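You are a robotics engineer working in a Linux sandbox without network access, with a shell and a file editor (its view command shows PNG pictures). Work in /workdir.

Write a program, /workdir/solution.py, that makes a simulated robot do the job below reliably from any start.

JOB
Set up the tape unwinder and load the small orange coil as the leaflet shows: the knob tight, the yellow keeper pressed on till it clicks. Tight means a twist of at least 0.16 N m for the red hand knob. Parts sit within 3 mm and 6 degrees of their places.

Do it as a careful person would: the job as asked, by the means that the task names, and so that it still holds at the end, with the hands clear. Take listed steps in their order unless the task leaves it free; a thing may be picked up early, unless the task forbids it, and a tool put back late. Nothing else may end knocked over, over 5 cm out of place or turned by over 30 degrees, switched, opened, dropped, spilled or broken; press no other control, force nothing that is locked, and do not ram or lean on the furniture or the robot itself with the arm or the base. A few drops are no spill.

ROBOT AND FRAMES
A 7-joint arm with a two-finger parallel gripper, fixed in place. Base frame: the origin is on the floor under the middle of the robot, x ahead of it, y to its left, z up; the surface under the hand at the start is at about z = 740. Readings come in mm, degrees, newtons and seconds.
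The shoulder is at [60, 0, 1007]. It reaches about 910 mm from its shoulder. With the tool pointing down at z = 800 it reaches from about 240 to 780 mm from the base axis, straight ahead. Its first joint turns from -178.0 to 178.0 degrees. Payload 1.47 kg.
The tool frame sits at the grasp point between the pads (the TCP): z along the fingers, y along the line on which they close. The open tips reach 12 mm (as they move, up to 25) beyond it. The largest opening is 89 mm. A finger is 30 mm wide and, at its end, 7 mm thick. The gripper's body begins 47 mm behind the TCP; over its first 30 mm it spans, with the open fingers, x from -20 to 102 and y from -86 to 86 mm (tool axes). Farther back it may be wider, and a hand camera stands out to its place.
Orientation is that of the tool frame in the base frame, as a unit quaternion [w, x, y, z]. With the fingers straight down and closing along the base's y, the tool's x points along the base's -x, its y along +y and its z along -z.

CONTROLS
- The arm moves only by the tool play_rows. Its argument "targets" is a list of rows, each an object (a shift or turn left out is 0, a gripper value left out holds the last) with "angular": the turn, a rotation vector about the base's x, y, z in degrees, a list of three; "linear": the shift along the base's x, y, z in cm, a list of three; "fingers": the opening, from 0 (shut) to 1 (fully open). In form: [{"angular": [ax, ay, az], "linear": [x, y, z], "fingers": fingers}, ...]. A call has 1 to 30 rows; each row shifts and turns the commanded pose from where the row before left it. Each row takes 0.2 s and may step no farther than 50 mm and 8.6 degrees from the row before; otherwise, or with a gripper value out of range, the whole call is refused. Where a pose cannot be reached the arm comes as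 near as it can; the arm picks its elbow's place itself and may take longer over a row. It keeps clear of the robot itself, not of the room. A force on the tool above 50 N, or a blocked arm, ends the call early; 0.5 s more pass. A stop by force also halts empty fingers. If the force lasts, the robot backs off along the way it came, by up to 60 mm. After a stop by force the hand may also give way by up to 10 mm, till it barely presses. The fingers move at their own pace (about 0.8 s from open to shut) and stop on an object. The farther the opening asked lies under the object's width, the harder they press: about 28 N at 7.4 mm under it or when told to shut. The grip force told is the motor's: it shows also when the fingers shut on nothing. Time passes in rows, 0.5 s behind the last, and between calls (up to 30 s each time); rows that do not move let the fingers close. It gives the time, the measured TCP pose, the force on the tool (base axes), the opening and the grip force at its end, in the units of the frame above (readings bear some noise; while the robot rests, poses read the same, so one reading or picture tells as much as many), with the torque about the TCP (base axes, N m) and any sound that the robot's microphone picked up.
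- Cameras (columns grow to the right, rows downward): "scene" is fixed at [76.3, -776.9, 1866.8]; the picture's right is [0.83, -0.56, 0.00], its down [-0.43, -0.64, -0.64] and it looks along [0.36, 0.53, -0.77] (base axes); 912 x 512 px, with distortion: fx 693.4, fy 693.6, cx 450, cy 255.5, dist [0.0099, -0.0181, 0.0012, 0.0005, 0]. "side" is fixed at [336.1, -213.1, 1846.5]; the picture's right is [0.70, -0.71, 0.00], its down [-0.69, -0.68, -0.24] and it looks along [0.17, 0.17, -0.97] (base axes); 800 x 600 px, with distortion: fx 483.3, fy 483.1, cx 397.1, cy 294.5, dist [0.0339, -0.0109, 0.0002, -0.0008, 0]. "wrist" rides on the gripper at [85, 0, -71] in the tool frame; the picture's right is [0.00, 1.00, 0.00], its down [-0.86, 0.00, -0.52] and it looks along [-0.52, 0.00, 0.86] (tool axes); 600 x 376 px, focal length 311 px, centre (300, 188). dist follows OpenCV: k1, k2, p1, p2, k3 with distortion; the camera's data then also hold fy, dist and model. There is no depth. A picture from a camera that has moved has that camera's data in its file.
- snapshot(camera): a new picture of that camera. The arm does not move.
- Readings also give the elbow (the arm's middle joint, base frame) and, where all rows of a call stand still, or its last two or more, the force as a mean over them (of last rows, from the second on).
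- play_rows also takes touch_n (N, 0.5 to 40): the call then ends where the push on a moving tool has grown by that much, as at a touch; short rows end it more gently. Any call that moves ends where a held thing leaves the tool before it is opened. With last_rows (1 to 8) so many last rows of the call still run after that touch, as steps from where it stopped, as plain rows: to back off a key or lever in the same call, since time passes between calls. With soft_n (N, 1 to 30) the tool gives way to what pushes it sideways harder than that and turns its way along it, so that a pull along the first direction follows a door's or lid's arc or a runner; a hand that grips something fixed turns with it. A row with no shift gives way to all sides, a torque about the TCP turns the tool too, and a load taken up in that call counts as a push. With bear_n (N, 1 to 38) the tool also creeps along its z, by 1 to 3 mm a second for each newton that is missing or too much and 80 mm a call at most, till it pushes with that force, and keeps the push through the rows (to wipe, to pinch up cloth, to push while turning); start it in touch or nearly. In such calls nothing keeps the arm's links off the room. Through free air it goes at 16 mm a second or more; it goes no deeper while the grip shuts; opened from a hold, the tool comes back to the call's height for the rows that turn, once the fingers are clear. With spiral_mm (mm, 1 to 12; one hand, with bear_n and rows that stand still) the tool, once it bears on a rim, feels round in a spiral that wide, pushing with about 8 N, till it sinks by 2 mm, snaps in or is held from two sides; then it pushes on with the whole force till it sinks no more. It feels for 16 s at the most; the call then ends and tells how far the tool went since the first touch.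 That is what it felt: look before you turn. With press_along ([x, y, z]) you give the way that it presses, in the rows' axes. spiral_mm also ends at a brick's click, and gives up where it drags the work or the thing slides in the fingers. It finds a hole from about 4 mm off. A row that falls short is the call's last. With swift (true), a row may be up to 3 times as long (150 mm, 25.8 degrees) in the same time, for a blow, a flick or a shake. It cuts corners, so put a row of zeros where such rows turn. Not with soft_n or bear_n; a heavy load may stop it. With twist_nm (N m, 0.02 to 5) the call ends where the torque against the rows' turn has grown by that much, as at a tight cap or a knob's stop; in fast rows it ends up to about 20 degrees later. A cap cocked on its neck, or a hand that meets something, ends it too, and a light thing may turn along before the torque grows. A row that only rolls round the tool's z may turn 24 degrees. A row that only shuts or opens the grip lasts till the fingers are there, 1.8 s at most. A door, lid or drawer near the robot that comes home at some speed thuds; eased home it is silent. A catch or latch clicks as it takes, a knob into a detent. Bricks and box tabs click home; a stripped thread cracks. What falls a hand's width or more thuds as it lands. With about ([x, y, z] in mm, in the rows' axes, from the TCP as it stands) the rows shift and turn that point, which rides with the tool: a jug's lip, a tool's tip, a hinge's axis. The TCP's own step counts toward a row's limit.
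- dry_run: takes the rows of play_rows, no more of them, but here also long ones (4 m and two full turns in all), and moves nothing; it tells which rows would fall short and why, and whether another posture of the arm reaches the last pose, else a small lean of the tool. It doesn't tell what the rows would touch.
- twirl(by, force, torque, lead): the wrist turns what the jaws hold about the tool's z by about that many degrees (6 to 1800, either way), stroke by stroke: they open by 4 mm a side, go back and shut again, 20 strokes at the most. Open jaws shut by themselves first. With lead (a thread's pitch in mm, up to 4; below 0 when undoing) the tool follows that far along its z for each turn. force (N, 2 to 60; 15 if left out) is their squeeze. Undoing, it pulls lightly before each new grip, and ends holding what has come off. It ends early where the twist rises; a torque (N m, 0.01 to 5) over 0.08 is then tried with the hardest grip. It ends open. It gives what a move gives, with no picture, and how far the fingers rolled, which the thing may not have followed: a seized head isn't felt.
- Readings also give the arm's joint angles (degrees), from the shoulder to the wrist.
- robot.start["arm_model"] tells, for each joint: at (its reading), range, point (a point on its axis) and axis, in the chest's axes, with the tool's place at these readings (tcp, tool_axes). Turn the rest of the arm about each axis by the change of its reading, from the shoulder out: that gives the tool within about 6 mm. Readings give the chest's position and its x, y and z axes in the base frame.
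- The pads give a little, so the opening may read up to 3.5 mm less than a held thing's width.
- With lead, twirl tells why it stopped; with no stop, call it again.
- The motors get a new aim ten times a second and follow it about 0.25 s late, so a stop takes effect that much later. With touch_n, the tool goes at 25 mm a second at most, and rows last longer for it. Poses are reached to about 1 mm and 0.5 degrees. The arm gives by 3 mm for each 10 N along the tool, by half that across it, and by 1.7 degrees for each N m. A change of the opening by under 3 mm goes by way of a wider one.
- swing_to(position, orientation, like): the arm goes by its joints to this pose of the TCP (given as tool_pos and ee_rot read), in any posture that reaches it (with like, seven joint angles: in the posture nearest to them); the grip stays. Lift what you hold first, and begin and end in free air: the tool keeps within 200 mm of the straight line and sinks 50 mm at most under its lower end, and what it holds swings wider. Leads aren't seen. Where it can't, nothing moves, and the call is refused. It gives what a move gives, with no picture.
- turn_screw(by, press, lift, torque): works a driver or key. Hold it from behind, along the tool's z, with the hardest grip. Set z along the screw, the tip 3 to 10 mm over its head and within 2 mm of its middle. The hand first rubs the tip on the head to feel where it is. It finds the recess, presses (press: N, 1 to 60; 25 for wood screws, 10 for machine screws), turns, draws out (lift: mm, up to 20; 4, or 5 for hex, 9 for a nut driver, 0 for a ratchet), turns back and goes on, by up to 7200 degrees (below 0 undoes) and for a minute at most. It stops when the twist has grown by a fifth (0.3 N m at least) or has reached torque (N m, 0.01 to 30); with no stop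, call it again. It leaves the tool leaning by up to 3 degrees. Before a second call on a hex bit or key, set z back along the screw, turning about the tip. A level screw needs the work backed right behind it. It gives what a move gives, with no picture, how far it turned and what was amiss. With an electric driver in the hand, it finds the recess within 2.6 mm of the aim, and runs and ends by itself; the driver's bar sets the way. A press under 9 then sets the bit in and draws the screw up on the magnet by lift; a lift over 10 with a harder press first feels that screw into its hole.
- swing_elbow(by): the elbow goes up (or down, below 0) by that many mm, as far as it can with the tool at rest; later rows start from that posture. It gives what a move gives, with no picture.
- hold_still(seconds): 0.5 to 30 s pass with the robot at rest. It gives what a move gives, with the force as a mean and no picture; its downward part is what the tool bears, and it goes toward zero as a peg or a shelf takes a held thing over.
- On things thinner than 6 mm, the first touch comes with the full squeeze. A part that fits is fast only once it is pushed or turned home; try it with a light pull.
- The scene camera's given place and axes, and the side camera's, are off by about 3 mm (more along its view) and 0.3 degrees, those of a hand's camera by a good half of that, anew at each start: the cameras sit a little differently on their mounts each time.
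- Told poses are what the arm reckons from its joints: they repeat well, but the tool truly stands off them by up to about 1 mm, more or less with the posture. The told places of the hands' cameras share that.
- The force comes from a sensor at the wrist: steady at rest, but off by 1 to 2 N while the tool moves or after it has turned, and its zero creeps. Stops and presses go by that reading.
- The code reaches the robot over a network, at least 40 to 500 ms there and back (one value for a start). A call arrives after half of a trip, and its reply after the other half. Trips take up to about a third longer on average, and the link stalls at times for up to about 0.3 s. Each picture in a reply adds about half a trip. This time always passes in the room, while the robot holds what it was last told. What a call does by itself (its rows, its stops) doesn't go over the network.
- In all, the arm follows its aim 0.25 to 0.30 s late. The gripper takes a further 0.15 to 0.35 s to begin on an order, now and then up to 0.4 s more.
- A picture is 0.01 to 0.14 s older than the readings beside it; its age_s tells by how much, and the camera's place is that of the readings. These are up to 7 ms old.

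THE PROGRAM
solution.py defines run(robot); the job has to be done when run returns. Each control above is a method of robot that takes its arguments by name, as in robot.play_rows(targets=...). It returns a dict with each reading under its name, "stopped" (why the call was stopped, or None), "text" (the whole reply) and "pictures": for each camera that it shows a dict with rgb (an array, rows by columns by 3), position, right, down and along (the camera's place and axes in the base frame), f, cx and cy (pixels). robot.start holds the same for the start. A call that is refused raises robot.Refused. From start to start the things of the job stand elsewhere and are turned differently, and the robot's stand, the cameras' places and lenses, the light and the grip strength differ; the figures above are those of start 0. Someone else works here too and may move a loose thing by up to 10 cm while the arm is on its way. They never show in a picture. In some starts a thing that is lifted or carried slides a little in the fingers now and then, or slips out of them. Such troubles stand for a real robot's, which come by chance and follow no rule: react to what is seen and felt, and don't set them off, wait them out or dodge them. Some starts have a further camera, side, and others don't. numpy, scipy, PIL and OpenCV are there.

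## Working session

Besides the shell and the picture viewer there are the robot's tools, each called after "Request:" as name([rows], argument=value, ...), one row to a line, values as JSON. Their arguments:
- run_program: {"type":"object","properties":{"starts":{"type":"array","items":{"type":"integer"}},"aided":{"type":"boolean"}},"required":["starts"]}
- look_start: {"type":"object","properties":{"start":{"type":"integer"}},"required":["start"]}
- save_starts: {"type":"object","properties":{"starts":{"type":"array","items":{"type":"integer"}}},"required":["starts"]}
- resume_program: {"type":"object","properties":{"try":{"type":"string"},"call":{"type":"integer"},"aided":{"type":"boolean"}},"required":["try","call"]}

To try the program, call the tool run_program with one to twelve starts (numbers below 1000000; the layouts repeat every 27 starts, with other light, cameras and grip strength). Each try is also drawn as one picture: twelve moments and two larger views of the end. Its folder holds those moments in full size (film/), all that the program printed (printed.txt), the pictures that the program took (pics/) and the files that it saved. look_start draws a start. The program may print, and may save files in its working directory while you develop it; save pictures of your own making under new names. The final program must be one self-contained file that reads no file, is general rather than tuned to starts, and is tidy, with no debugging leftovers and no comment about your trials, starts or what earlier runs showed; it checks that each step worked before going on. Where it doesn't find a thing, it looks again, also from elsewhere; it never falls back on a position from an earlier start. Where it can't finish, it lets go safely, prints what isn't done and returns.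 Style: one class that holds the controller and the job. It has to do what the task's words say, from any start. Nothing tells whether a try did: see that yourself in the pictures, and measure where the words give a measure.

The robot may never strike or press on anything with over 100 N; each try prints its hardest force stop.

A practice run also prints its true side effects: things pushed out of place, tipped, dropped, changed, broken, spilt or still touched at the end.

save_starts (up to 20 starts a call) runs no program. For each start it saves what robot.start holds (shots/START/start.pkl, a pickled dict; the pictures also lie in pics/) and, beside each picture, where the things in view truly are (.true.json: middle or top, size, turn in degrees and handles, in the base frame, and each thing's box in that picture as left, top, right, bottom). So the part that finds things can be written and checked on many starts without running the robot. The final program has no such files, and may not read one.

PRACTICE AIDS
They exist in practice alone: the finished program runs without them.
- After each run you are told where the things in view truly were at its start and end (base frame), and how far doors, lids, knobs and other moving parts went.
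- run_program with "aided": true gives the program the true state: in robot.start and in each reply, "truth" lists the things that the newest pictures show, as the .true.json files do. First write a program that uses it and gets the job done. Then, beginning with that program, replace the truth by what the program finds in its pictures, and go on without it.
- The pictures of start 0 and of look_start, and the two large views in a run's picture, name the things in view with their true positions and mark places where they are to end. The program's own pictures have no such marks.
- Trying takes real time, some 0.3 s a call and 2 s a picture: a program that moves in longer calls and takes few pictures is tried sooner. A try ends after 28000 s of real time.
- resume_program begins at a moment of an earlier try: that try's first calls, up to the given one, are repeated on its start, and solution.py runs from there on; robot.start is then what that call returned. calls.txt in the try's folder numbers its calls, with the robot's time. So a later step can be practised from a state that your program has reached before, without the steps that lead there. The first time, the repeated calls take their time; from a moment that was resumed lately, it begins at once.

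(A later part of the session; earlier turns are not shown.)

```bash
cd /workdir && cat dev/src/g_job.py
```

```text
    # ---------------------------------------------------------------- the job

    def part(self, kind):
        """The one thing of a kind."""
        return next(thing for thing in self.things if thing.kind == kind)

    def loose_parts(self, *but):
        """The parts that lie about at known places, apart from the given ones."""
        return [t for t in self.others(*but) if t.kind in STEPS and t.seat is None]

    def seats(self, kind):
        """The free places of a kind of part on the unwinder, with each turn it may have there."""
        step = STEPS[kind]
        origin = self.part(step.on).pose
        taken = [t.pose for t in self.things if t.kind == kind and t.state == "placed"]
        targets = []
        for place in step.places:
            pose = origin @ shift(*place)
            if all(apart(pose, other) > 10 for other in taken):
                for yaw in range(0, 360, KINDS[kind].period or 15):
                    turned = pose @ turn(Z, yaw + YAWS.get(kind, 0))
                    targets.append(Record(pose=shift(z=step.short) @ turned, seat=turned, lean=22,
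                                          entry=step.entry - step.short,
                                          cost=70 * (kind == "coil" and yaw % 180 > 0)))
        return targets

    def claim(self, thing, pose, seat):
        """Takes a part as placed if its measured pose is on a seat; tells whether it is."""
        near = np.linalg.norm((pose - seat)[:3, 3]) < STEPS[thing.kind].play and pose[2, 2] > 0.995
        if near and (self.clicked or thing.kind != "keeper"):
            thing.pose = shift(*seat[:3, 3]) @ turn(Z, heading(pose[:3, 0]))
            thing.state, thing.seat = "placed", seat
        return thing.state == "placed"

    def seated(self, thing, view):
        """Tells whether a picture shows a part on its seat, and notes how it sits there."""
        if thing.kind in ("plate", "pin"):
            self.read_plate(view)
        kind, seat, others = thing.kind, thing.seat, self.others(thing)
        slack, period = 5 if kind == "coil" else 1, KINDS[kind].period
        spread = slack, slack, 5, 0, 0, 12 * (period > 0)
        fits = [self.fit(kind, seat @ turn(Z, yaw), [view], spread, others)
                for yaw in (range(0, period, 20) if kind in ("retainer", "knob") else (0,))]
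        fit = best_of(fits)
        if fit.score < SURE or not self.claim(thing, fit.pose, seat):
            return False
        if kind == "coil":
            self.spot(thing, view, 4)
        return True

    def read_plate(self, view):
        """Measures how far the plate has turned on its bearing, by its holes or the pins in them."""
        plate, best, angle = self.part("plate"), 0.0, 0.0
        others = [thing for thing in self.others(plate) if thing.kind != "pin"]
        for guess in sorted(range(-60, 60, 4), key=abs):
            turns, score = [], -0.1 * (abs(guess) > 4)
            for place in STEPS["pin"].places:
                pose = plate.seat @ turn(Z, guess) @ shift(*place)
                fit = best_of(self.fit(mark, pose, [view], (2, 2, 0, 0, 0, 0), others)
                              for mark in ("hole", "pin"))
                if fit.score > SURE:
                    seen = heading(carry(np.linalg.inv(plate.seat), fit.pose[:3, 3]))
                    turns.append((seen - heading(place) + 180) % 360 - 180)
                    score += fit.score
            if score > best:
                best, angle = score, np.mean(turns)
        self.turn_plate(angle)
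        plate.finished &= abs(angle) < 2.5

    def turn_plate(self, angle):
        """Notes that the plate has turned on its bearing, with all that it carries."""
        step = about(self.base.pose, turn(Z, angle))
        for thing in self.things:
            if thing.kind in ("plate", "pin", "coil", "retainer") and thing.seat is not None:
                thing.pose, thing.seat = step @ thing.pose, step @ thing.seat

    def confirm(self, thing):
        """Makes sure that a part is on its seat: from where the hand is, else from two more sides."""
        for roll in (None, 50, -50):
            if roll:
                self.travel(self.viewpoint(thing.seat[:3, 3], 230, 10, roll), 89)
            elif apart(self.tool, thing.seat) > 100:
                continue
            if self.seated(thing, self.look()):
                return
        thing.state, thing.seat = "lost", None
        raise RuntimeError(f"the {thing.kind} is not seen in its place")

    def square_up(self, thing):
        """Centres the coil, or turns the plate or the retainer till it points as the leaflet shows."""
        for _ in range(3):
            origin = self.part(STEPS[thing.kind].on).pose
            off = (heading(thing.pose[:3, 0]) - heading(origin[:3, 0]) + 60) % 120 - 60
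            off *= thing.kind != "coil"
            seat = shift(*(origin - thing.pose)[:2, 3]) @ thing.pose @ turn(Z, -off)
            if abs(off) < 2.5 and apart(seat, thing.pose) < 1.5:
                break
            if not self.grasp(thing, [Record(pose=seat, cost=0, lean=25)]):
                break
            self.follow([shift(z=0.5) @ seat @ np.linalg.inv(self.held.pose)])
            self.let_go()
            if thing.kind == "plate":
                self.turn_plate(-off)
            thing.pose = thing.seat = seat
            self.confirm(thing)

    def in_plates_way(self):
        """A loose part that the plate would hit or shut in, or None."""
        plate = self.part("plate")
        above = Record(kind="plate", pose=self.seats("plate")[0].seat)
        for thing in self.loose_parts(plate):
            corners = carry(thing.pose, SHAPES[thing.kind].corners)
            gap = np.linalg.norm(corners[:, :2] - above.pose[:2, 3], axis=1).min() - 100
            if gap < 100:
                others = self.others(thing, plate)
                now, later = (self.choose(thing, [], those) for those in (others, others + [above]))
                if gap < 6 or (now and (not later or later.cost > now.cost + 35)):
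                    return thing
        return None

    def shift_about(self, thing):
        """Moves a part to free table, or else one that hems it in or lies over it."""
        if self.move_aside(thing):
            return
        near = sorted(self.loose_parts(thing), key=lambda other: apart(other.pose, thing.pose))
        for other in near[:4]:
            freed = self.choose(thing, self.free_spots(thing), self.others(thing, other))
            if freed and self.move_aside(other):
                return
        stack = [t for kind in STEPS for t in self.things if t.kind == kind and t.seat is not None]
        uncovered = (self.on_unwinder(thing) and stack and stack[-1].kind in ("pin", "coil", "retainer")
                     and self.move_aside(stack[-1]))
        thing.state = "lost"
        if not uncovered:
            raise RuntimeError(f"there is no way to get hold of the {thing.kind}")

    def install(self, kind):
        """Brings a part of a kind to its seat, or at least one move nearer to it."""
        def effort(part):
            if part.seat is not None or part.state == "lost":
                return -1
            return getattr(self.choose(part, []), "cost", np.inf)

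        thing = min((t for t in self.things if t.kind == kind and t.state != "placed"), key=effort)
        if thing.seat is not None:
            self.confirm(thing)
        elif thing.state == "lost":
            self.retrieve(thing)
        elif kind == "plate" and (obstacle := self.in_plates_way()):
            self.shift_about(obstacle)
        elif self.take(thing, self.seats(kind)):
            target = self.bring(self.seats(kind), self.held.planned)
            thing.seat = target.seat
            self.put(target)
            self.confirm(thing)
        else:
            self.shift_about(thing)

    def retrieve(self, thing):
        """Finds a lost part. If it fell onto the unwinder, what it may have hit is checked again."""
        self.search(thing)
        placed = any(self.claim(thing, thing.pose, target.seat) for target in self.seats(thing.kind))
        if not placed and self.on_unwinder(thing):
            self.distrust()

    def distrust(self):
        """Has those placed parts checked again that nothing keeps in place yet."""
        mounted = {thing.kind for thing in self.others() if thing.seat is not None}
        for thing in self.things:
            if thing.state == "placed" and STEPS[thing.kind].under not in mounted:
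                thing.state, thing.finished = "loose", False

    def aloft(self, thing):
        """Tells whether a thing lies on others or leans on them, rather than flat on the table."""
        foot = carry(thing.pose, SHAPES[thing.kind].corners)[:, 2].min()
        return foot > TABLE + 3 or self.bed(thing.kind, thing.pose)[2, 2] < 0.995

    def on_unwinder(self, thing):
        """Tells whether a thing lies or leans on what is mounted around the spindle."""
        offsets = carry(thing.pose, SHAPES[thing.kind].corners) - self.base.pose[:3, 3]
        return np.linalg.norm(offsets[:, :2], axis=1).min() < 100 and self.aloft(thing)

    def recover(self):
        """Gets the hand up and empty after a step has failed."""
        with contextlib.suppress(RuntimeError):
            self.command("hold_still", seconds=1.0)
            self.follow([shift(z=HOVER) @ self.tool], pace=15)
            if self.held:
                self.set_down(self.free_spots(self.held.thing), self.held.origin)
        if self.held:
            thing = self.held.thing
            with contextlib.suppress(RuntimeError):
                self.follow([shift(z=TABLE - self.tool[2, 3]) @ self.tool], touch_n=3)
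                self.let_go(self.held.width + RELEASE)
            thing.state = "lost"

    def tighten(self, knob):
        """Screws the knob down till it is tight."""
        grasp = shift(*knob.seat[:3, 3] + 30 * Z) @ turn(Z, heading(self.tool[:3, 0])) @ DOWN
        self.travel(shift(z=40) @ grasp, 52)
        self.follow([shift(z=12) @ grasp], pace=10)
        self.follow([grasp], touch_n=5)
        for _ in range(5):
            stopped = self.command("twirl", by=900, force=15, torque=TIGHT, lead=1.25)
            if stopped:
                break
        self.let_go(55)
        view, seat = self.look(), self.base.pose @ shift(z=83)
        others = self.others(knob)
        fit = best_of(self.fit("knob", seat @ turn(Z, yaw), [view], (1, 1, 5, 0, 0, 12), others)
                      for yaw in (0, 15, 30, 45))
        if fit.score < SURE or fit.pose[2, 3] > seat[2, 3] + 4 or "torque" not in (stopped or ""):
            knob.state = "loose"
            raise RuntimeError("the knob did not come tight")
        knob.pose = shift(*(seat - fit.pose)[:3, 3]) @ fit.pose

    def press_home(self):
        """Presses the held keeper down till it clicks.

        It looks the same either way up but takes only one way, so without a click it counts as
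        upside down from then on, and gets turned over.
        """
        for force in (10, 20, 30):
            self.bear_down(force, 5)
            if self.clicked:
                return
        over = about(shift(*SHAPES["keeper"].middle), UPTURNED)
        self.held.pose, self.held.origin.pose = self.held.pose @ over, self.held.origin.pose @ over
        self.distrust()
        raise RuntimeError("the keeper does not click")

    def to_do(self):
        """What is left of the job, in the leaflet's order: the name and the action of each step."""
        steps = [] if self.base.state == "fixed" else [("find the unwinder", self.survey)]
        steps += [(f"find the {thing.kind} again", partial(self.retrieve, thing))
                  for thing in self.things
                  if thing.state == "lost" and thing.pose is not None and thing.seat is None]
        steps += [(f"pick up the fallen {thing.kind}", partial(self.shift_about, thing))
                  for thing in self.loose_parts() if self.aloft(thing)]
        for kind in STEPS:
            steps += [(f"place the {kind}", partial(self.install, kind))
                      for thing in self.things if thing.kind == kind and thing.state != "placed"]
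            if kind in FINISH and not self.part(FINISH[kind]).finished:
                verb, thing = "tighten" if kind == "knob" else "line up", self.part(FINISH[kind])
                steps.append((f"{verb} the {thing.kind}", partial(self.finish, thing)))
        return steps

    def finish(self, thing):
        """Sets a placed part right."""
        if thing.kind == "knob":
            self.tighten(thing)
        else:
            self.square_up(thing)
        thing.finished = True

    def run(self):
        """Does the whole job, and says what is left undone if it cannot."""
        steps, troubles = self.to_do(), Counter()
        for _ in range(MOVES):
            if not steps or TRIES in troubles.values():
                break
            name, action = steps[0]
            try:
                action()
            except RuntimeError as error:
                print(f"Could not {name}: {error}.")
                troubles[str(error)] += 1
                self.recover()
            steps = self.to_do()
        with contextlib.suppress(RuntimeError):
            self.follow([shift(z=60) @ self.tool], pace=20)
        print(f"Not done: {', '.join(name for name, _ in steps)}." if steps else "The job is done.")


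def run(robot):
    """Sets up the tape unwinder."""
    Unwinder(robot).run()
```

```bash
cd /workdir && cat dev/src/c_find.py
```

```text
    # ---------------------------------------------------------------- finding things

    @staticmethod
    def cells(points):
        """The map's column and row at points."""
        return np.rint((np.asarray(points)[..., :2] - MAP_CORNER) / CELL).astype(np.int32)

    def on_table(self, point):
        """Tells whether a point lies over the part of the table that has been mapped."""
        column, row = self.cells(point)
        return 0 <= column < MAP_SIZE[0] and 0 <= row < MAP_SIZE[1] and self.table[row, column] > 0

    def learn_table(self, views):
        """Takes the commonest tint of the pictures as the table's."""
        tints = np.vstack([view.colour[::4, ::4, :2].reshape(-1, 2) for view in views])
        self.table_tint = np.median(tints, axis=0)
        for _ in range(5):
            near = np.linalg.norm(tints - self.table_tint, axis=1) < 0.04
            self.table_tint = tints[near].mean(0)

    def likeness(self, view, colour):
        """How much each pixel looks like a colour, or like an edge."""
        if colour == "edge":
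            steepness = np.sqrt(sum(slope ** 2 for slope in view.slopes).sum(2))
            return np.clip((steepness - 2 * view.noise) / 0.04, 0, 1)
        red, yellow = np.moveaxis(view.colour[..., :2] - self.table_tint, 2, 0)
        strength = np.hypot(red, yellow)
        light = view.colour[..., 2] - np.median(view.colour[..., 2][strength < 0.05])
        if colour in ("table", "print"):
            lines = np.hypot(*(slope[..., 0] for slope in view.slopes)) > 0.04
            busy = cv2.blur(4.0 * lines, (25, 25)).clip(0, 1)
            bare = (strength < 0.06) & (light > -0.8) & (busy < 0.2)
            return bare if colour == "table" else busy - bare
        if colour == "black":
            darker = cv2.morphologyEx(light, cv2.MORPH_BLACKHAT, np.ones((61, 61)))
            return np.clip((darker - 0.25) / 0.4, 0, 1) * (strength < 0.35)
        if colour == "white":
            return np.clip(2 * light - 6 * yellow, -0.3, 1.5) * (strength < 0.15)
        if colour == "steel":
            return np.clip(-10 * yellow + np.maximum(light, 0), -0.3, 1) * (strength < 0.25)
        hue, tolerance, least, most = HUES[colour]
        off = np.abs((np.degrees(np.arctan2(yellow, red)) - hue + 180) % 360 - 180)
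        return (off < tolerance) & (strength > least) & (strength < most)

    def from_above(self, views, colour, level, covers=()):
        """A map of where the views show a colour at a level above the table, past some solids."""
        total, count = (np.zeros(MAP_SIZE[::-1], np.float32) for _ in range(2))
        plane = np.array([[CELL, 0, MAP_CORNER[0]], [0, CELL, MAP_CORNER[1]],
                          [0, 0, TABLE + level], [0, 0, 1]])
        for view in views:
            free = np.ones(view.size[::-1], np.float32)
            for solid in [*covers, *(carry(f, solid) for f in view.fingers for solid in FINGER.solids)]:
                pixels = np.clip(self.project(view, solid)[0], -2e4, 2e4)
                cv2.fillConvexPoly(free, cv2.convexHull(pixels.astype(np.int32)), 0.0)
            free = cv2.erode(free, np.ones((5, 5)))
            lens = np.array([[view.f, 0, view.centre[0]], [0, view.f, view.centre[1]], [0, 0, 1]])
            to_pixels = lens @ np.linalg.inv(view.camera)[:3] @ plane
            for layer, image in ((total, free * self.likeness(view, colour)), (count, free)):
                layer += cv2.warpPerspective(image.astype(np.float32), to_pixels, MAP_SIZE,
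                                             flags=cv2.INTER_LINEAR | cv2.WARP_INVERSE_MAP)
        return total / np.maximum(count, 0.5)

    @staticmethod
    def covers(kind, floor, others):
        """The solids of known things that could hide a thing on a floor, or be taken for it."""
        result = []
        for other in others:
            alike = other.kind not in KINDS or KINDS[other.kind].colour == KINDS[kind].colour
            solids = (carry(other.pose, solid) for solid in SHAPES[other.kind].solids)
            result += [solid for solid in solids if alike or solid[:, 2].max() > TABLE + floor + 3]
        return result

    @staticmethod
    def resting(kind, rest):
        """The pose of a thing that rests on the table, over the origin."""
        pose = rest @ shift(*-SHAPES[kind].middle * (1 if kind == "base" else Z))
        return shift(z=TABLE - carry(pose, SHAPES[kind].corners)[:, 2].min()) @ pose

    @staticmethod
    def stencil(kind, pose, rim):
        """A filter that answers to a thing's footprint on a map, or only to the rim of that."""
        half = int(SHAPES[kind].radius / CELL) + (16 if kind == "retainer" else 6)
        inside = np.zeros((2 * half + 1,) * 2, np.float32)
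        for solid in SHAPES[kind].solids:
            spots = np.rint(carry(pose, solid)[:, :2] / CELL).astype(np.int32) + half
            cv2.fillConvexPoly(inside, cv2.convexHull(spots), 1.0)
        near, wide = (cv2.dilate(inside, np.ones((size, size))) for size in (3, 11))
        if rim:
            inside = near = near - cv2.erode(inside, np.ones((3, 3)))
        return inside / inside.sum() - (wide - near) / (wide - near).sum()

    def guesses(self, kind, rest, shown, floor=0, rim=False):
        """The poses on a floor at which a thing best matches a map of its colour, or one of edges."""
        model, period = SHAPES[kind], KINDS[kind].period
        if rest is LYING or kind == "base":
            period = 180
        elif kind in ("plate", "knob"):
            period = 0
        poses = [turn(Z, yaw) @ self.resting(kind, rest) for yaw in range(0, period or 1, 10)]
        matches = [cv2.filter2D(shown, -1, self.stencil(kind, pose, rim)) for pose in poses]
        best, result = np.max(matches, axis=0), []
        for _ in range(KINDS[kind].count + 3):
            _, value, _, (column, row) = cv2.minMaxLoc(best)
            if value < 0.17:
                break
            pose = poses[int(np.argmax([match[row, column] for match in matches]))]
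            place = shift(*MAP_CORNER + CELL * np.array([column, row]), floor)
            value *= 1.0 if self.on_table(place[:3, 3]) else 0.6
            result.append(Record(pose=place @ pose, match=0.0 if rim else value, rank=value))
            cv2.circle(best, (column, row), int(0.8 * model.radius / CELL), 0.0, -1)
        return result

    @staticmethod
    def bed(kind, pose):
        """A frame in a thing's middle that is level if the thing is, and else slopes with it."""
        axis = pose[:3, 2]
        up = axis * axis[2] if abs(axis[2]) > 0.7 else Z - axis * axis[2]
        hinge = np.cross(Z, up / np.linalg.norm(up))
        sine = np.linalg.norm(hinge) + 1e-9
        slope = turn(hinge / sine, np.degrees(np.arcsin(sine)))
        return shift(*carry(pose, SHAPES[kind].middle)) @ slope

    def settle(self, kind, pose, views, slack, others, spin=False):
        """Fits a resting thing along its bed; with spin, its turn there is tried anew."""
        upright = abs(pose[2, 2]) > 0.7
        swing = min(20, np.degrees(slack / SHAPES[kind].radius) + 4)
        if upright:
            swing *= KINDS[kind].period > 0
            yaws = {"base": (0, 180), "coil": (0, 180), "plate": range(0, 120, 10), "knob": (0, 20, 40)}
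        else:
            yaws = {"pin": (0, 180), "knob": (0, 180)}
        bed = self.bed(kind, pose)
        fits = [self.fit(kind, about(bed, turn(Z, yaw)) @ pose, views, (slack, slack, 0, 0, 0, swing),
                         others, bed) for yaw in (yaws.get(kind, (0,)) if spin else (0,))]
        return best_of(fits)

    @staticmethod
    def distinct(kind, finds):
        """The surest of some finds at each place, the surest first."""
        kept, model = [], SHAPES[kind]
        for find in sorted(finds, key=lambda find: -find.rank):
            gaps = (carry(find.pose, model.middle) - carry(k.pose, model.middle) for k in kept)
            if all(np.linalg.norm(gap[:2]) > 0.85 * model.radius for gap in gaps):
                kept.append(find)
        return kept

    def detect(self, kind, views, others):
        """All the places where the views show a thing of a kind on the table, the surest first."""
        sort, found = KINDS[kind], []
        shown = self.from_above(views, sort.colour, sort.level, self.covers(kind, 0, others))
        for rest in sort.rests:
            for guess in self.guesses(kind, rest, shown):
                fit = self.settle(kind, guess.pose, views, 7, others, spin=True)
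                odds = 0 if rest is UPRIGHT else 0.1 if kind == "pin" else -0.1
                fit.rank = fit.score + 0.3 * guess.match + odds
                if fit.rank > 0.55:
                    found.append(fit)
        return self.distinct(kind, found)

    @staticmethod
    def floor_under(point, others):
        """The height of the highest top that lies under a point."""
        tops = [TABLE]
        for other in others:
            model = SHAPES[other.kind]
            for solid, planes in zip(model.solids, model.planes):
                top = carry(other.pose, solid)[:, 2].max()
                inside = np.linalg.inv(other.pose) @ (*point[:2], top - 1, 1)
                if top < point[2] and (planes @ inside).max() < 0:
                    tops.append(top)
        return max(tops)

    def tumble(self, kind, pose, views, others):
        """Fits a thing that may lie aslant or on top of others; it is taken as level if it can be."""
        fits = []
        for slope in SLOPES:
            fit = Record(pose=about(self.bed(kind, pose), slope) @ pose)
            for spread in ((8, 8, 12, 0, 0, 0), (2, 2, 2, 10, 10, 10), (3, 3, 3, 4, 4, 4)):
                fit = self.fit(kind, fit.pose, views, spread, others)
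            fits.append(fit)
        aslant = best_of(fits).pose
        if abs(aslant[2, 2]) <= 0.7:
            aslant = aslant @ turn(Z, heading(aslant[2]) - 180)
        bed = self.bed(kind, aslant)
        level = shift(*bed[:3, 3]) @ np.linalg.inv(bed) @ aslant
        drop = carry(level, SHAPES[kind].corners)[:, 2].min() - self.floor_under(bed[:3, 3], others)
        aslant, level = (self.settle(kind, start, views, 3, others, spin=True)
                         for start in (aslant, shift(z=-drop) @ level))
        aslant.score -= 0.06
        return best_of([level, aslant])

    def locate(self, kind, views, others, hints=()):
        """All the places where the views show a thing of a kind in any pose, the surest first."""
        sort, starts = KINDS[kind], list(hints)
        for cue, most in ((sort.colour, 5), ("edge", 3)):
            maps = [self.from_above(views, cue, floor + sort.level, self.covers(kind, floor, others))
                    for floor in FLOORS]
            for rest in sort.rests:
                guesses = [guess for floor, shown in zip(FLOORS, maps)
                           for guess in self.guesses(kind, rest, shown, floor, cue == "edge")]
                starts += self.distinct(kind, guesses)[:most]
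        found = []
        for start in starts:
            fit = self.tumble(kind, start.pose, views, others)
            rank = fit.score + 0.3 * start.match - self.doubt(kind, fit.pose, views, others)
            found.append(Record(pose=fit.pose, match=start.match, rank=rank))
        return self.distinct(kind, found)

    def doubt(self, kind, pose, views, others):
        """How much speaks against a pose: seen from one side only, inside a thing, or in the air."""
        points = carry(pose, cloud(SHAPES[kind], SHAPES[kind].radius / 4))
        seen = sum(self.outline(kind, pose, view, others)[2] > 0.4 for view in views)
        foot = points[:, 2].min() - TABLE
        inside = foot < -4 or self.in_the_way(points, others, -3.5) is not None
        afloat = foot > 4 and self.in_the_way(points, others, 5) is None
        return 0.1 * (seen < 2) + 0.15 * inside + 0.2 * afloat
```

```bash
cd /workdir && cat dev/t_show.py && ls runs/028_start70 | head -20 && ls runs/028_start70/pics | tail -5 && grep -n "knob" runs/028_start70/log.txt | grep -v "fit knob" | head -60
```

```text
from v import *
ims=[]
for a in sys.argv[1:]:
    run,n=a.split(':'); r=pickle.load(open(glob.glob(f'/workdir/runs/{run}')[0]+f'/v{int(n):02d}.pkl','rb'))
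    ims.append(Image.fromarray(r['pictures']['wrist']['rgb']))
tile(ims,cols=2 if len(ims)<5 else 3)
calls.txt
film
film.png
log.txt
pics
printed.txt
solution.py
v00.pkl
v01.pkl
v02.pkl
v03.pkl
v04.pkl
v05.pkl
v06.pkl
v07.pkl
v08.pkl
v09.pkl
v10.pkl
v100.pkl
v101.pkl
785_wrist.png
789_wrist.json
789_wrist.png
795_wrist.json
795_wrist.png
33:[36 63s] detect knob (718.1,-264.3,740.0) y35 t0.0 0.69/0.95
600:[464 763s] TAKE knob (718.1,-264.3,740.0) y35 t0.0 seat
612:[474 777s] PUT knob
613:[474 777s] DROP knob after 134
616:[476 782s] TROUBLE the knob slipped out of the fingers
625:[487 797s] LOCATE knob (642.4,-325.9,757.4) y89 t90.0 0.72; (614.9,-317.7,757.4) y-1 t90.0 0.31; (522.2,-153.8,793.4) y-21 t90.0 0.22 est-true [ 0.3 -0.4 -1.6] tilt 90
632:[496 820s] LOCATE knob (642.0,-325.6,757.4) y125 t90.0 0.72; (609.9,-324.9,752.0) y-1 t0.0 0.27; (633.8,-348.5,757.4) y-140 t90.0 0.18 est-true [-0.2  0.  -1.6] tilt 90
633:[496 820s] TAKE knob (642.0,-325.6,757.4) y125 t90.0 seat
635:[496 820s] TAKE knob (642.0,-325.6,757.4) y125 t90.0 aside
637:[496 820s] TAKE knob (642.0,-325.6,757.4) y125 t90.0 aside
652:[507 854s] PUT knob
670:[519 871s] TAKE knob (440.8,58.2,757.4) y-180 t90.0 seat
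672:[519 871s] TAKE knob (440.8,58.2,757.4) y-180 t90.0 aside
685:[529 886s] TROUBLE the fingers did not get hold of the knob
694:[540 901s] LOCATE knob (440.2,60.4,757.4) y-166 t90.0 0.74; (559.5,-213.9,807.4) y35 t13.0 0.16; (363.4,-142.4,771.7) y174 t0.0 0.15 est-true [-0.8  0.4 -0.6] tilt 90
701:[549 924s] LOCATE knob (440.7,60.5,757.4) y-154 t90.0 0.70; (512.0,-96.1,825.4) y177 t90.0 0.24; (525.0,-155.2,796.4) y8 t17.6 0.19 est-true [-0.4  0.5 -0.6] tilt 90
702:[549 924s] TAKE knob (440.7,60.5,757.4) y-154 t90.0 seat
704:[549 924s] TAKE knob (440.7,60.5,757.4) y-154 t90.0 aside
717:[559 952s] TROUBLE the fingers did not get hold of the knob
726:[570 967s] LOCATE knob (440.3,61.0,757.4) y-168 t90.0 0.72; (462.8,27.0,757.4) y176 t90.0 0.17; (355.7,-152.0,753.7) y-6 t0.0 0.15 est-true [-0.8  0.9 -0.6] tilt 90
733:[579 988s] LOCATE knob (440.5,61.1,757.4) y-145 t90.0 0.71; (512.0,-96.1,825.4) y-164 t90.0 0.24; (525.2,-154.4,795.8) y9 t15.2 0.18 est-true [-0.5  1.1 -0.6] tilt 90
734:[579 988s] TAKE knob (440.5,61.1,757.4) y-145 t90.0 seat
736:[579 988s] TAKE knob (440.5,61.1,757.4) y-145 t90.0 aside
749:[589 1014s] TROUBLE the fingers did not get hold of the knob
758:[600 1029s] LOCATE knob (440.4,61.2,757.4) y-167 t90.0 0.72; (444.6,41.0,757.4) y-146 t90.0 0.36; (355.8,-149.1,755.8) y-11 t22.0 0.14 est-true [-0.7  0.1 -0.6] tilt 90
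765:[609 1052s] LOCATE knob (440.6,60.9,757.4) y-170 t90.0 0.72; (511.9,-96.3,825.4) y-171 t90.0 0.24; (526.4,-141.9,806.4) y2 t12.6 0.16 est-true [-0.5 -0.1 -0.6] tilt 90
766:[609 1052s] TAKE knob (440.6,60.9,757.4) y-170 t90.0 seat
768:[609 1052s] TAKE knob (440.6,60.9,757.4) y-170 t90.0 aside
781:[619 1080s] TROUBLE the fingers did not get hold of the knob
790:[630 1094s] LOCATE knob (440.2,62.3,757.4) y-169 t90.0 0.72; (481.7,15.7,757.4) y179 t90.0 0.16; (354.1,-154.5,771.7) y-141 t0.0 0.11 est-true [-0.8  1.  -0.6] tilt 90
797:[639 1117s] LOCATE knob (440.7,62.0,757.4) y-153 t90.0 0.72; (513.4,-92.7,830.0) y-151 t80.6 0.20; (528.9,-124.5,826.0) y-155 t0.0 0.14 est-true [-0.3  0.8 -0.6] tilt 90
798:[639 1117s] TAKE knob (440.7,62.0,757.4) y-153 t90.0 seat
800:[639 1117s] TAKE knob (440.7,62.0,757.4) y-153 t90.0 aside
813:[649 1146s] TROUBLE the fingers did not get hold of the knob
822:[660 1161s] LOCATE knob (440.4,63.2,757.4) y-169 t90.0 0.73; (473.9,28.0,757.4) y-178 t90.0 0.16; (356.6,-151.8,753.7) y54 t0.0 0.12 est-true [-0.6  0.8 -0.6] tilt 90
829:[669 1184s] LOCATE knob (440.6,63.6,757.4) y-137 t90.0 0.72; (524.1,-151.2,810.6) y8 t15.6 0.23; (512.1,-96.1,825.4) y-173 t90.0 0.23 est-true [-0.4  1.2 -0.6] tilt 90
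830:[669 1184s] TAKE knob (440.6,63.6,757.4) y-137 t90.0 seat
832:[669 1184s] TAKE knob (440.6,63.6,757.4) y-137 t90.0 aside
845:[679 1214s] TROUBLE the fingers did not get hold of the knob
854:[690 1228s] LOCATE knob (440.8,63.8,757.4) y-167 t90.0 0.73; (464.2,28.3,757.4) y-23 t90.0 0.16; (559.8,-212.8,807.1) y33 t19.2 0.12 est-true [-0.2  0.3 -0.6] tilt 90
861:[699 1251s] LOCATE knob (441.2,64.4,757.4) y-142 t90.0 0.72; (467.4,52.0,757.4) y14 t90.0 0.27; (528.9,-83.4,826.2) y-149 t80.1 0.22 est-true [ 0.1  0.9 -0.6] tilt 90
862:[699 1251s] TAKE knob (441.2,64.4,757.4) y-142 t90.0 seat
864:[699 1251s] TAKE knob (441.2,64.4,757.4) y-142 t90.0 aside
877:[709 1282s] TROUBLE the fingers did not get hold of the knob
886:[720 1297s] LOCATE knob (440.8,64.8,757.4) y-171 t90.0 0.73; (558.1,-215.0,810.2) y32 t22.5 0.19; (462.9,31.4,757.4) y-104 t90.0 0.17 est-true [-0.2  0.1 -0.6] tilt 90
893:[729 1319s] LOCATE knob (441.0,65.0,757.4) y-153 t90.0 0.73; (512.9,-96.6,828.9) y-151 t87.2 0.23; (544.5,-81.3,820.4) y-149 t15.3 0.19 est-true [ 0.   0.4 -0.6] tilt 90
894:[729 1319s] TAKE knob (441.0,65.0,757.4) y-153 t90.0 seat
896:[729 1319s] TAKE knob (441.0,65.0,757.4) y-153 t90.0 aside
909:[739 1350s] TROUBLE the fingers did not get hold of the knob
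```

```bash
cd /workdir && cat dev/src/b_see.py
```

```text
class Unwinder:
    """The controller of the arm and the job itself."""

    def __init__(self, robot):
        self.robot = robot
        self.reading = robot.start
        self.bracket = np.linalg.inv(self.tool) @ self.camera_pose(robot.start["pictures"]["wrist"])
        self.first_pose = self.tool
        self.mount = np.zeros(6)
        self.held = None
        self.clicked = False
        self.misses = []
        # A thing is "lost", "loose", "held", "placed" or "fixed"; seat is the place given to a part.
        self.things = [Record(kind=kind, state="lost", pose=None, seat=None, finished=False)
                       for kind, sort in KINDS.items() for _ in range(sort.count)]
        self.base = self.part("base")
        self.shoulder = self.forward(np.array(robot.start["joint angles"]))[1][1]
        self.table = np.zeros(MAP_SIZE[::-1], np.uint8)
        self.views = []
        self.table_tint = np.zeros(2)

    # ---------------------------------------------------------------- pictures

    @property
    def tool(self):
        """The pose of the tool at the last reading."""
        pose = shift(*self.reading["tool_pos"])
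        pose[:3, :3] = Rotation.from_quat(np.roll(self.reading["ee_rot"], -1)).as_matrix()
        return pose

    @staticmethod
    def camera_pose(picture):
        """The pose of a picture's camera, as told."""
        pose = shift(*picture["position"])
        pose[:3, :3] = np.c_[picture["right"], picture["down"], picture["along"]]
        return pose

    def digest(self, picture):
        """Prepares a picture of the hand camera for fitting: gradients, colours and poses."""
        rgb = cv2.GaussianBlur(np.asarray(picture["rgb"], np.float32), (0, 0), 0.7)
        grey = rgb.mean(2)
        tones = np.dstack([grey, rgb[..., 0] - rgb[..., 1], rgb[..., 1] - rgb[..., 2]])
        level = cv2.GaussianBlur(grey, (0, 0), 6)[..., None] + 25
        slopes = [cv2.Sobel(tones, -1, dx, 1 - dx) / (8 * level) for dx in (1, 0)]
        logs = np.log(rgb + 4)
        tool = self.camera_pose(picture) @ np.linalg.inv(self.bracket)
        tool[:3, 3] = self.reading["tool_pos"]
        return Record(slopes=slopes, noise=float(np.median(np.linalg.norm(slopes[0], axis=2))),
                      colour=np.dstack([-np.diff(logs), logs.mean(2)]),
                      tool=tool, camera=tool @ self.bracket @ twist(self.mount),
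                      f=picture["f"], centre=np.array([picture["cx"], picture["cy"]]) - 0.5,
                      size=np.array(grey.shape[::-1]),
                      fingers=self.fingers(tool, self.reading["width"]))

    @staticmethod
    def tip(opening):
        """How far the fingertips, which swing on links, stand beyond the grasp point."""
        return np.sqrt(55.0 ** 2 - (opening / 2 - 9.0) ** 2) - 30.0

    def fingers(self, tool, opening):
        """The poses of the two fingers."""
        return [tool @ turn(Z, side) @ shift(0, opening / 2, self.tip(opening)) for side in (0, 180)]

    @staticmethod
    def project(view, points):
        """The pixels of points, and the points in the camera's frame."""
        local = (points - view.camera[:3, 3]) @ view.camera[:3, :3]
        return local[:, :2] / np.maximum(local[:, 2:], 1.0) * view.f + view.centre, local

    @staticmethod
    def hidden(model, pose, points, eye, slack):
        """Which points a model, shrunk by slack, hides from an eye."""
        back = np.linalg.inv(pose)
        points, eye = carry(back, points), carry(back, eye)
        result = np.zeros(len(points), bool)
        sight = eye - points
        along = np.clip(((model.middle - points) * sight).sum(1) / (sight ** 2).sum(1), 0, 1)
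        miss = np.linalg.norm(points + along[:, None] * sight - model.middle, axis=1)
        near = np.flatnonzero(miss < model.radius - min(slack, 0))
        for planes in model.planes if len(near) else ():
            rate = sight[near] @ planes[:, :3].T + 1e-9
            cross = -(points[near] @ planes[:, :3].T + planes[:, 3] + slack) / rate
            result[near] |= np.where(rate < 0, cross, 0).max(1) < np.where(rate > 0, cross, 1).min(1)
        return result

    def in_sight(self, view, points, others):
        """Which points lie in the picture, clear of the fingers and of other things."""
        pixels, local = self.project(view, points)
        eye = view.camera[:3, 3]
        seen = (local[:, 2] > 30) & ((pixels > 3) & (pixels < view.size - 4)).all(1)
        for finger in view.fingers:
            seen[seen] = ~self.hidden(FINGER, finger, points[seen], eye, -0.5)
        for other in others:
            seen[seen] = ~self.hidden(SHAPES[other.kind], other.pose, points[seen], eye, 0.4)
        return seen

    def outline(self, kind, pose, view, others):
        """The edge samples of a thing that a view should show: places and directions."""
        model = SHAPES[kind]
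        eye = carry(np.linalg.inv(pose), view.camera[:3, 3])
        edges = [model.edges]
        for x, y, low, high, radius, top in model.barrels:
            away = eye[:2] - (x, y)
            cosine = (radius + (top - radius) * (eye[2] - low) / (high - low)) / np.hypot(*away)
            for side in (-1, 1) if abs(cosine) < 0.95 else ():
                angle = np.arctan2(away[1], away[0]) + side * np.arccos(cosine)
                out = np.array([np.cos(angle), np.sin(angle), 0])
                edges += line((x, y, low) + radius * out, (x, y, high) + top * out).edges
        edges = np.vstack(edges)
        edges = edges[~self.hidden(model, np.eye(4), edges[:, :3], eye, 0.05)]
        points, ahead = carry(pose, edges[:, :3]), edges[:, 3:] @ pose[:3, :3].T
        seen = self.in_sight(view, points, others)
        return points[seen], ahead[seen], seen.mean()

    def sample_edges(self, view, points, ahead, reach):
        """Looks across each edge sample, up to reach pixels away, for edges that run with it.

        Gives how clear an edge there is at each offset, its exact offset, and how many pixels
        the sample moves across its edge when the point moves by a mm along each axis.
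        """
        pixels, local = self.project(view, points)
        run = self.project(view, points + 0.1 * ahead)[0] - pixels
        across = run[:, ::-1] * (1, -1) / (np.linalg.norm(run, axis=1, keepdims=True) + 1e-9)
        offsets = np.arange(-reach - 1, reach + 2)
        spots = (pixels[:, None] + offsets[:, None] * across[:, None]).astype(np.float32)
        du, dv = (cv2.remap(slope, spots, None, cv2.INTER_CUBIC) for slope in view.slopes)
        nu, nv = across[:, 0, None, None], across[:, 1, None, None]
        step = np.linalg.norm(du * nu + dv * nv, axis=2)
        skew = np.linalg.norm(du * nv - dv * nu, axis=2)[:, 1:-1]
        before, here, after = step[:, :-2], step[:, 1:-1], step[:, 2:]
        peak = (here > before) & (here >= after)
        clear = peak * here ** 2 / (here ** 2 + 4 * skew ** 2 + (3 * view.noise + 0.004) ** 2)
        exact = offsets[1:-1] + peak * (after - before) / (2 * (2 * here - before - after) + 1e-9)
        lever = np.c_[across, -(across * local[:, :2]).sum(1) / local[:, 2]]
        return clear, exact, view.f / local[:, 2:] * lever @ view.camera[:3, :3].T

    def fit(self, kind, pose, views, spread, others=(), pivot=None, calibrate=False):
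        """Fits a model to the edges in some views.

        spread tells how far off the pose may be: three shifts and three turns, along and about
        the axes of a pivot (left out: the base's axes through the model's middle).
        Gives the pose, its score (0 to 1) and the largest share of it in sight.
        With calibrate, the camera's seat on its mount is fitted too.
        """
        spread = np.array(spread, float)
        loose = np.r_[spread, MOUNT_SPREAD * calibrate] + 1e-4
        moved = np.r_[np.zeros(6), self.mount * calibrate]
        middle = carry(pose, SHAPES[kind].middle)
        pivot = shift(*middle) if pivot is None else pivot
        for stage in range(3):
            found, shown = [], 0.0
            for view in views:
                points, ahead, share = self.outline(kind, pose, view, others)
                if len(points) >= 8:
                    shown = max(shown, share)
                    found.append((view, points, ahead))
            if not found:
                return Record(pose=pose, score=0.0, shown=0.0)
            scale = max(v.f / np.linalg.norm(v.camera[:3, 3] - pivot[:3, 3]) for v, _, _ in found)
            arm = SHAPES[kind].radius + np.linalg.norm(middle - pivot[:3, 3])
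            swing = np.radians(spread[3:].max()) * arm
            reach = 4 if stage else int(min(scale * (np.linalg.norm(spread[:3]) + swing), 45)) + 4
            rows = []
            for view, points, ahead in found:
                clear, exact, lever = self.sample_edges(view, points, ahead, reach)
                rates = [np.c_[lever @ frame[:3, :3], np.radians(
                    np.cross(points - frame[:3, 3], lever) @ frame[:3, :3])]
                    for frame in (pivot, view.camera)]
                rows.append((clear, exact, np.c_[rates[0], -rates[1]]))
            clear, exact, rates = (np.vstack(column) for column in zip(*rows))
            step = np.zeros(12) if stage else self.best_step(clear, rates, spread)
            for blur in (1.0, 0.8, 0.7) if stage else (2.0, 1.5, 1.2, 1.0):
                match = clear * np.exp(-0.5 * ((exact - (rates @ step)[:, None]) / blur) ** 2)
                weight = match.sum(1) / (match.sum(1) + 0.2)
                aim = (match * exact).sum(1) / (match.sum(1) + 1e-9)
                weighed = rates.T * weight * 0.3
                step = np.linalg.solve(weighed @ rates + np.diag(loose ** -2),
                                       weighed @ aim - moved / loose ** 2)
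            moved += step
            pose = about(pivot, twist(step[:6])) @ pose
            if calibrate:
                self.set_mount(moved[6:].copy(), views)
        match = clear * np.exp(-0.5 * (exact - (rates @ step)[:, None]) ** 2)
        return Record(pose=pose, score=float(match.max(1).mean()), shown=shown)

    def set_mount(self, mount, views):
        """Notes how the camera sits on its mount, and corrects some views by it."""
        self.mount = mount
        for view in views:
            view.camera = view.tool @ self.bracket @ twist(mount)

    def calibrate(self, views):
        """Measures the unwinder's base and the camera's seat together, from many first guesses."""
        fits = []
        for guess in itertools.product((-4.5, -1.5, 1.5, 4.5), repeat=3):
            self.set_mount(np.r_[guess, np.zeros(3)], views)
            fit = self.fit("base", self.base.pose, views, (6, 6, 0, 0, 0, 1), calibrate=True)
            fits.append(Record(pose=fit.pose, score=fit.score, mount=self.mount))
        best = best_of(fits)
        self.set_mount(best.mount, views)
        self.base.pose = self.fit("base", best.pose, views, (2, 2, 0, 0, 0, 1), calibrate=True).pose
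        self.set_mount(self.mount, self.views)

    @staticmethod
    def best_step(clear, rates, spread):
        """Tries a grid of steps in the three loosest ways; gives the one that meets most edges."""
        thin = slice(None, None, len(clear) // 250 + 1)
        clear, rates = clear[thin], rates[thin]
        sweep = spread * np.sqrt((rates[:, :6] ** 2).mean(0))
        ways = np.argsort(-sweep)[:3]
        grid = np.array(list(itertools.product(*(
            np.linspace(-1, 1, 2 * int(min(sweep[way] + 0.5, 12)) + 1) * (sweep[way] >= 0.5)
            for way in ways))))
        smooth = ndimage.gaussian_filter1d(clear, max(0.8, sweep.max() / 14), axis=1)
        smooth[:, [0, -1]] = 0
        offset = np.rint(grid * spread[ways] @ rates[:, ways].T).astype(int) + clear.shape[1] // 2
        votes = smooth[np.arange(len(clear)), np.clip(offset, 0, clear.shape[1] - 1)].sum(1)
        step = np.zeros(12)
        step[ways] = grid[np.argmax(votes * (1 - 0.03 * (grid ** 2).sum(1)))] * spread[ways]
        return step
```

```bash
cd /workdir/dev && python3 t_show.py 028_start70:110 028_start70:111 028_start70:112 028_start70:108 && sed -n 645,670p ../runs/028_start70/log.txt | cut -c1-200
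```

```text
[503 850s]     1 {'touch_n': 5} (647.3,-317.7,772.6) y-125 t30.3 w 44.5 F [-0.2 -0.1 -0.3] J [-10  62 -16  59 -16  69 112] 
[504 852s]     1  (646.8,-317.9,772.3) y-125 t30.3 w 36.1 F [-0.1  0.2 -0.2] J [-10  62 -16  58 -16  70 112] 
[506 853s] look 108 (646.9,-317.9,772.3) y-125 t30.3
[506 853s]   fit knob (4, 4, 0, 0, 0, np.float64(14.901129253657622)) (641.7,-326.2,757.4) y73 t90.0 d [-0.2 -0.5  0. ] score 0.50 shown 0.92 est-true [ 0.6 -0.6 -0.6] tilt 90 
[506 853s]   fit knob (4, 4, 0, 0, 0, np.float64(14.901129253657622)) (634.0,-342.7,757.4) y46 t90.0 d [ 2.3 -2.3  0. ] score 0.23 shown 0.91 est-true [ 4.6 -3.6 -0.6] tilt 90 
[507 854s]     4  (646.2,-317.6,802.0) y-125 t30.3 w 36.1 F [ 0.   0.  -0.5] J [-11  59 -14  59 -18  72 112] 
[507 854s] took True
[507 854s] PUT knob
[508 861s]     30  (453.2,49.6,873.7) y2 t29.1 w 36.1 F [ 0.   0.3 -0.3] J [  3 -17   5 165   2   3   5] 
[509 862s]     5  (432.4,56.7,786.5) y7 t30.6 w 36.1 F [ 0.1  0.3 -0.6] J [  3   5   8 170   5 -25  -2] 
[509 862s] put at (441.1,58.8,757.4) y8 t90.0 23
[511 863s] look 109 (432.5,56.5,786.5) y7 t30.4
[511 863s]   fit knob (0.1, 0.1, 0.1, 0, 0, 0) (442.1,58.3,771.6) y60 t89.9 d [-0. -0.  0.] score 0.49 shown 0.92 est-true [ 0.   0.5 -0.4] tilt 90 
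[511 863s]   fit knob (0.7, 0.3, 9, 0.5, 10, 0.5) (442.2,58.1,772.9) y112 t89.9 d [ 0.1 -0.1  1.3] score 0.50 shown 0.92 est-true [0.1 0.4 0.9] tilt 90 
[511 863s]   fit knob (3, 0.3, 5, 0.5, 5, 2) (442.2,58.1,772.8) y112 t89.9 d [ 0.1 -0.1  1.2] score 0.50 shown 0.92 est-true [0.1 0.3 0.8] tilt 90 
[511 863s]   fit knob (8, 0.5, 9, 0.5, 20, 4) (442.2,58.0,772.7) y108 t90.0 d [ 0.1 -0.3  1.1] score 0.50 shown 0.92 est-true [0.2 0.2 0.7] tilt 90 
[512 864s]     1  (431.8,57.2,784.4) y7 t30.2 w 36.1 F [ 0.   0.1 -0.4] J [  4   5   8 170   8 -25  -3] 
[513 865s]     2 {'touch_n': 4} (430.7,57.2,776.5) y7 t30.4 w 36.1 F [ 0.   0.  -0.2] J [  3   8   8 170   5 -28  -2] 
[514 866s]     1 {'touch_n': 3} (431.2,57.6,772.3) y7 t30.4 w 36.1 F [-0.5 -0.3  1.1] J [  4  10   8 169   7 -29  -3] stopped in row 1: the force on the tool changed by as much as was asked; the comma
[515 868s]     1  (431.2,57.6,772.3) y7 t30.4 w 45.2 F [0. 0. 0.] J [  4  10   8 169   7 -29  -3] 
[516 869s]     4  (431.0,57.5,802.1) y7 t30.4 w 45.2 F [-0.2  0.   0. ] J [  4   0   8 171   6 -20  -2] 
[517 870s]     2  (430.7,57.5,847.2) y7 t30.4 w 45.2 F [-0.3  0.  -0.1] J [  5 -15   6 171   4  -7   0] 
[519 871s] look 110 (430.9,57.6,847.2) y7 t30.4
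[519 871s]   fit knob (8, 8, 0, 0, 0, 20) (440.8,58.2,757.4) y-180 t90.0 d [-0. -1.  0.] score 0.54 shown 1.00 est-true [-0.3 -0.6 -0.6] tilt 90 
[519 871s]   fit knob (8, 8, 0, 0, 0, 20) (464.0,61.3,757.4) y178 t90.0 d [ 5.3 -0.4 -0. ] score 0.42 shown 1.00 est-true [ 5.1  0.1 -0.6] tilt 90 
[519 871s] TAKE knob (440.8,58.2,757.4) y-180 t90.0 seat
```

View /workdir/dev/z.png

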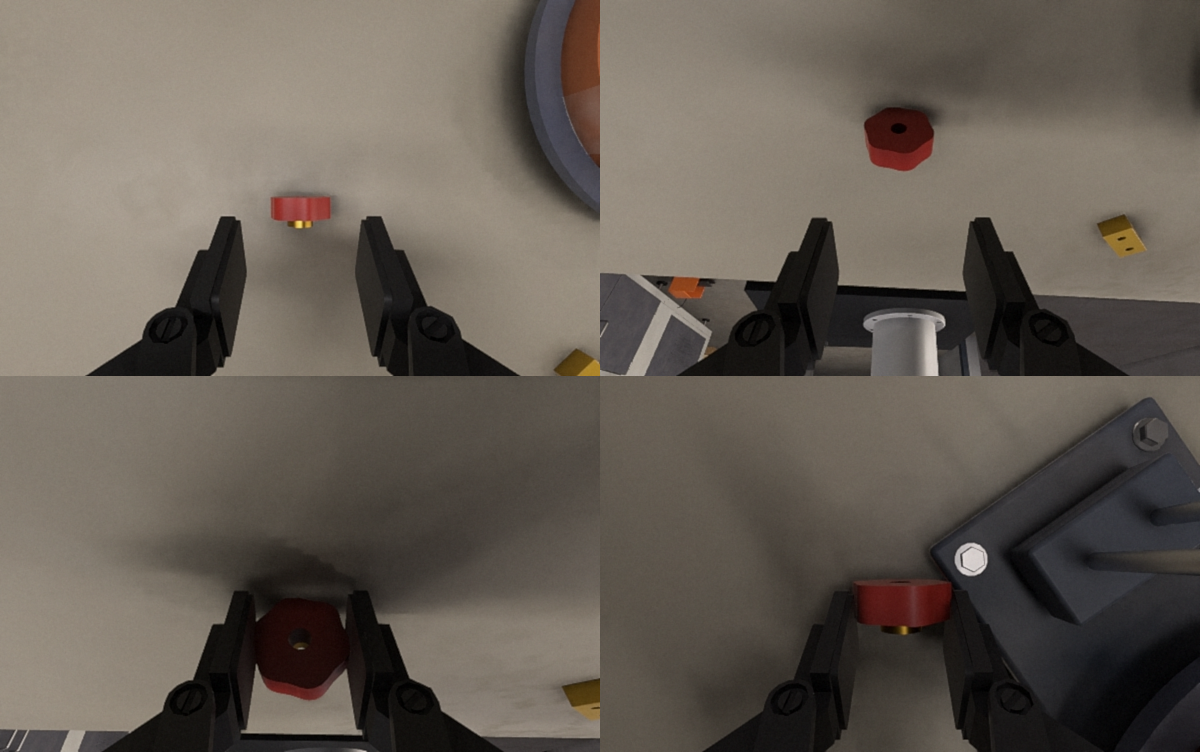

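```bash
cd /workdir && grep -B3 "did not get hold of the knob" runs/028_start70/log.txt | grep "fit knob" | cut -c1-200; echo; echo "all post-grip scores in recent runs:"; for f in runs/02[3-8]_start*/log.txt; do grep -h -E "fit [a-z]+ \(4, 4, 0, 0, 0" $f; done | awk '{k=$4; for(i=1;i<=NF;i++) if($i=="score") s=$(i+1); print k, s}' | sort | awk '{n[$1]++; if($2<0.45) low[$1]=low[$1]" "$2} END{for(k in n) print k, n[k], low[k]}'
```

```text
[528 885s]   fit knob (4, 4, 0, 0, 0, np.float64(14.901129253657622)) (439.9,62.2,757.4) y-170 t90.0 d [-0.4  2.1 -0. ] score 0.34 shown 0.85 est-true [-1.1  0.8 -0.6] tilt 90 
[528 885s]   fit knob (4, 4, 0, 0, 0, np.float64(14.901129253657622)) (458.4,61.9,757.4) y-179 t90.0 d [ 0.1  0.4 -0. ] score 0.25 shown 0.89 est-true [-0.6  0.7 -0.6] tilt 90 
[558 950s]   fit knob (4, 4, 0, 0, 0, np.float64(14.901129253657622)) (440.2,62.3,757.4) y-146 t90.0 d [ 0.1  1.2 -0. ] score 0.32 shown 0.85 est-true [-0.8  1.1 -0.6] tilt 90 
[558 950s]   fit knob (4, 4, 0, 0, 0, np.float64(14.901129253657622)) (462.7,64.0,757.4) y157 t90.0 d [ 4.6  2.1 -0. ] score 0.25 shown 0.92 est-true [ 3.8  1.9 -0.6] tilt 90 
[588 1013s]   fit knob (4, 4, 0, 0, 0, np.float64(14.901129253657622)) (440.1,65.6,757.4) y-137 t90.0 d [ 0.   3.4 -0. ] score 0.35 shown 0.81 est-true [-1.1  2.9 -0.6] tilt 90 
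[588 1013s]   fit knob (4, 4, 0, 0, 0, np.float64(14.901129253657622)) (458.1,62.4,757.4) y138 t90.0 d [ 0.1  0.2 -0. ] score 0.27 shown 0.92 est-true [-0.9  1.2 -0.6] tilt 90 
[618 1078s]   fit knob (4, 4, 0, 0, 0, np.float64(14.901129253657622)) (440.2,64.0,757.4) y-150 t90.0 d [-0.1  1.9 -0. ] score 0.33 shown 0.83 est-true [-0.8  1.6 -0.6] tilt 90 
[618 1078s]   fit knob (4, 4, 0, 0, 0, np.float64(14.901129253657622)) (458.6,63.6,757.4) y163 t90.0 d [ 0.2  0.7 -0. ] score 0.26 shown 0.88 est-true [-0.4  1.5 -0.6] tilt 90 
[648 1144s]   fit knob (4, 4, 0, 0, 0, np.float64(14.901129253657622)) (440.3,63.0,757.4) y-125 t90.0 d [ 0.1 -0.6 -0. ] score 0.35 shown 0.88 est-true [-0.7  0.9 -0.6] tilt 90 
[648 1144s]   fit knob (4, 4, 0, 0, 0, np.float64(14.901129253657622)) (455.0,64.0,757.4) y145 t90.0 d [-3.1  0.6  0. ] score 0.25 shown 0.92 est-true [-3.9  1.4 -0.6] tilt 90 
[678 1212s]   fit knob (4, 4, 0, 0, 0, np.float64(14.901129253657622)) (441.0,66.3,757.4) y-135 t90.0 d [0.4 2.7 0. ] score 0.33 shown 0.85 est-true [-0.2  0.2 -0.6] tilt 90 
[678 1212s]   fit knob (4, 4, 0, 0, 0, np.float64(14.901129253657622)) (459.3,64.5,757.4) y133 t90.0 d [0.7 0.7 0. ] score 0.26 shown 0.90 est-true [ 0.3  1.1 -0.6] tilt 90 
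[708 1281s]   fit knob (4, 4, 0, 0, 0, np.float64(14.901129253657622)) (440.9,67.8,757.4) y-132 t90.0 d [ 0.2  2.7 -0. ] score 0.32 shown 0.87 est-true [-0.2  1.8 -0.6] tilt 90 
[708 1281s]   fit knob (4, 4, 0, 0, 0, np.float64(14.901129253657622)) (457.3,65.7,757.4) y135 t90.0 d [-1.3  1.1  0. ] score 0.26 shown 0.93 est-true [-1.6  1.3 -0.6] tilt 90 
[738 1348s]   fit knob (4, 4, 0, 0, 0, np.float64(14.901129253657622)) (441.4,65.7,757.4) y-143 t90.0 d [ 0.4 -0.5 -0. ] score 0.34 shown 0.91 est-true [ 0.4  1.  -0.6] tilt 90 
[738 1348s]   fit knob (4, 4, 0, 0, 0, np.float64(14.901129253657622)) (456.5,66.4,757.4) y141 t90.0 d [-2.5  1.2  0. ] score 0.27 shown 0.92 est-true [-2.5  2.2 -0.6] tilt 90 

all post-grip scores in recent runs:
plate 38 
roller 53 
retainer 37 
pin 288  0.19 0.22 0.24 0.24 0.25 0.25 0.26 0.26 0.26 0.27 0.28 0.30 0.30 0.30 0.34 0.34 0.34 0.34 0.34 0.34 0.35 0.35 0.35 0.35 0.35 0.35 0.36 0.36 0.36 0.36 0.36 0.36 0.36 0.36 0.36 0.36 0.36 0.36 0.36 0.36 0.36 0.36 0.36 0.36 0.37 0.37 0.37 0.37 0.37 0.37 0.37 0.37 0.37 0.37 0.37 0.37 0.37 0.37 0.37 0.37 0.37 0.37 0.37 0.38 0.38 0.38 0.38 0.38 0.38 0.38 0.38 0.38 0.38 0.38 0.39 0.39 0.39 0.39 0.39 0.39 0.39 0.39 0.40 0.40 0.40 0.40 0.40 0.40 0.40 0.41 0.41 0.41 0.41 0.41 0.41 0.41 0.41 0.42 0.42
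bearing 32 
knob 57  0.23 0.24 0.24 0.25 0.25 0.25 0.26 0.26 0.26 0.27 0.27 0.27 0.32 0.32 0.33 0.33 0.34 0.34 0.34 0.35 0.35 0.36 0.38 0.39 0.41
coil 59 
keeper 33  0.43
```

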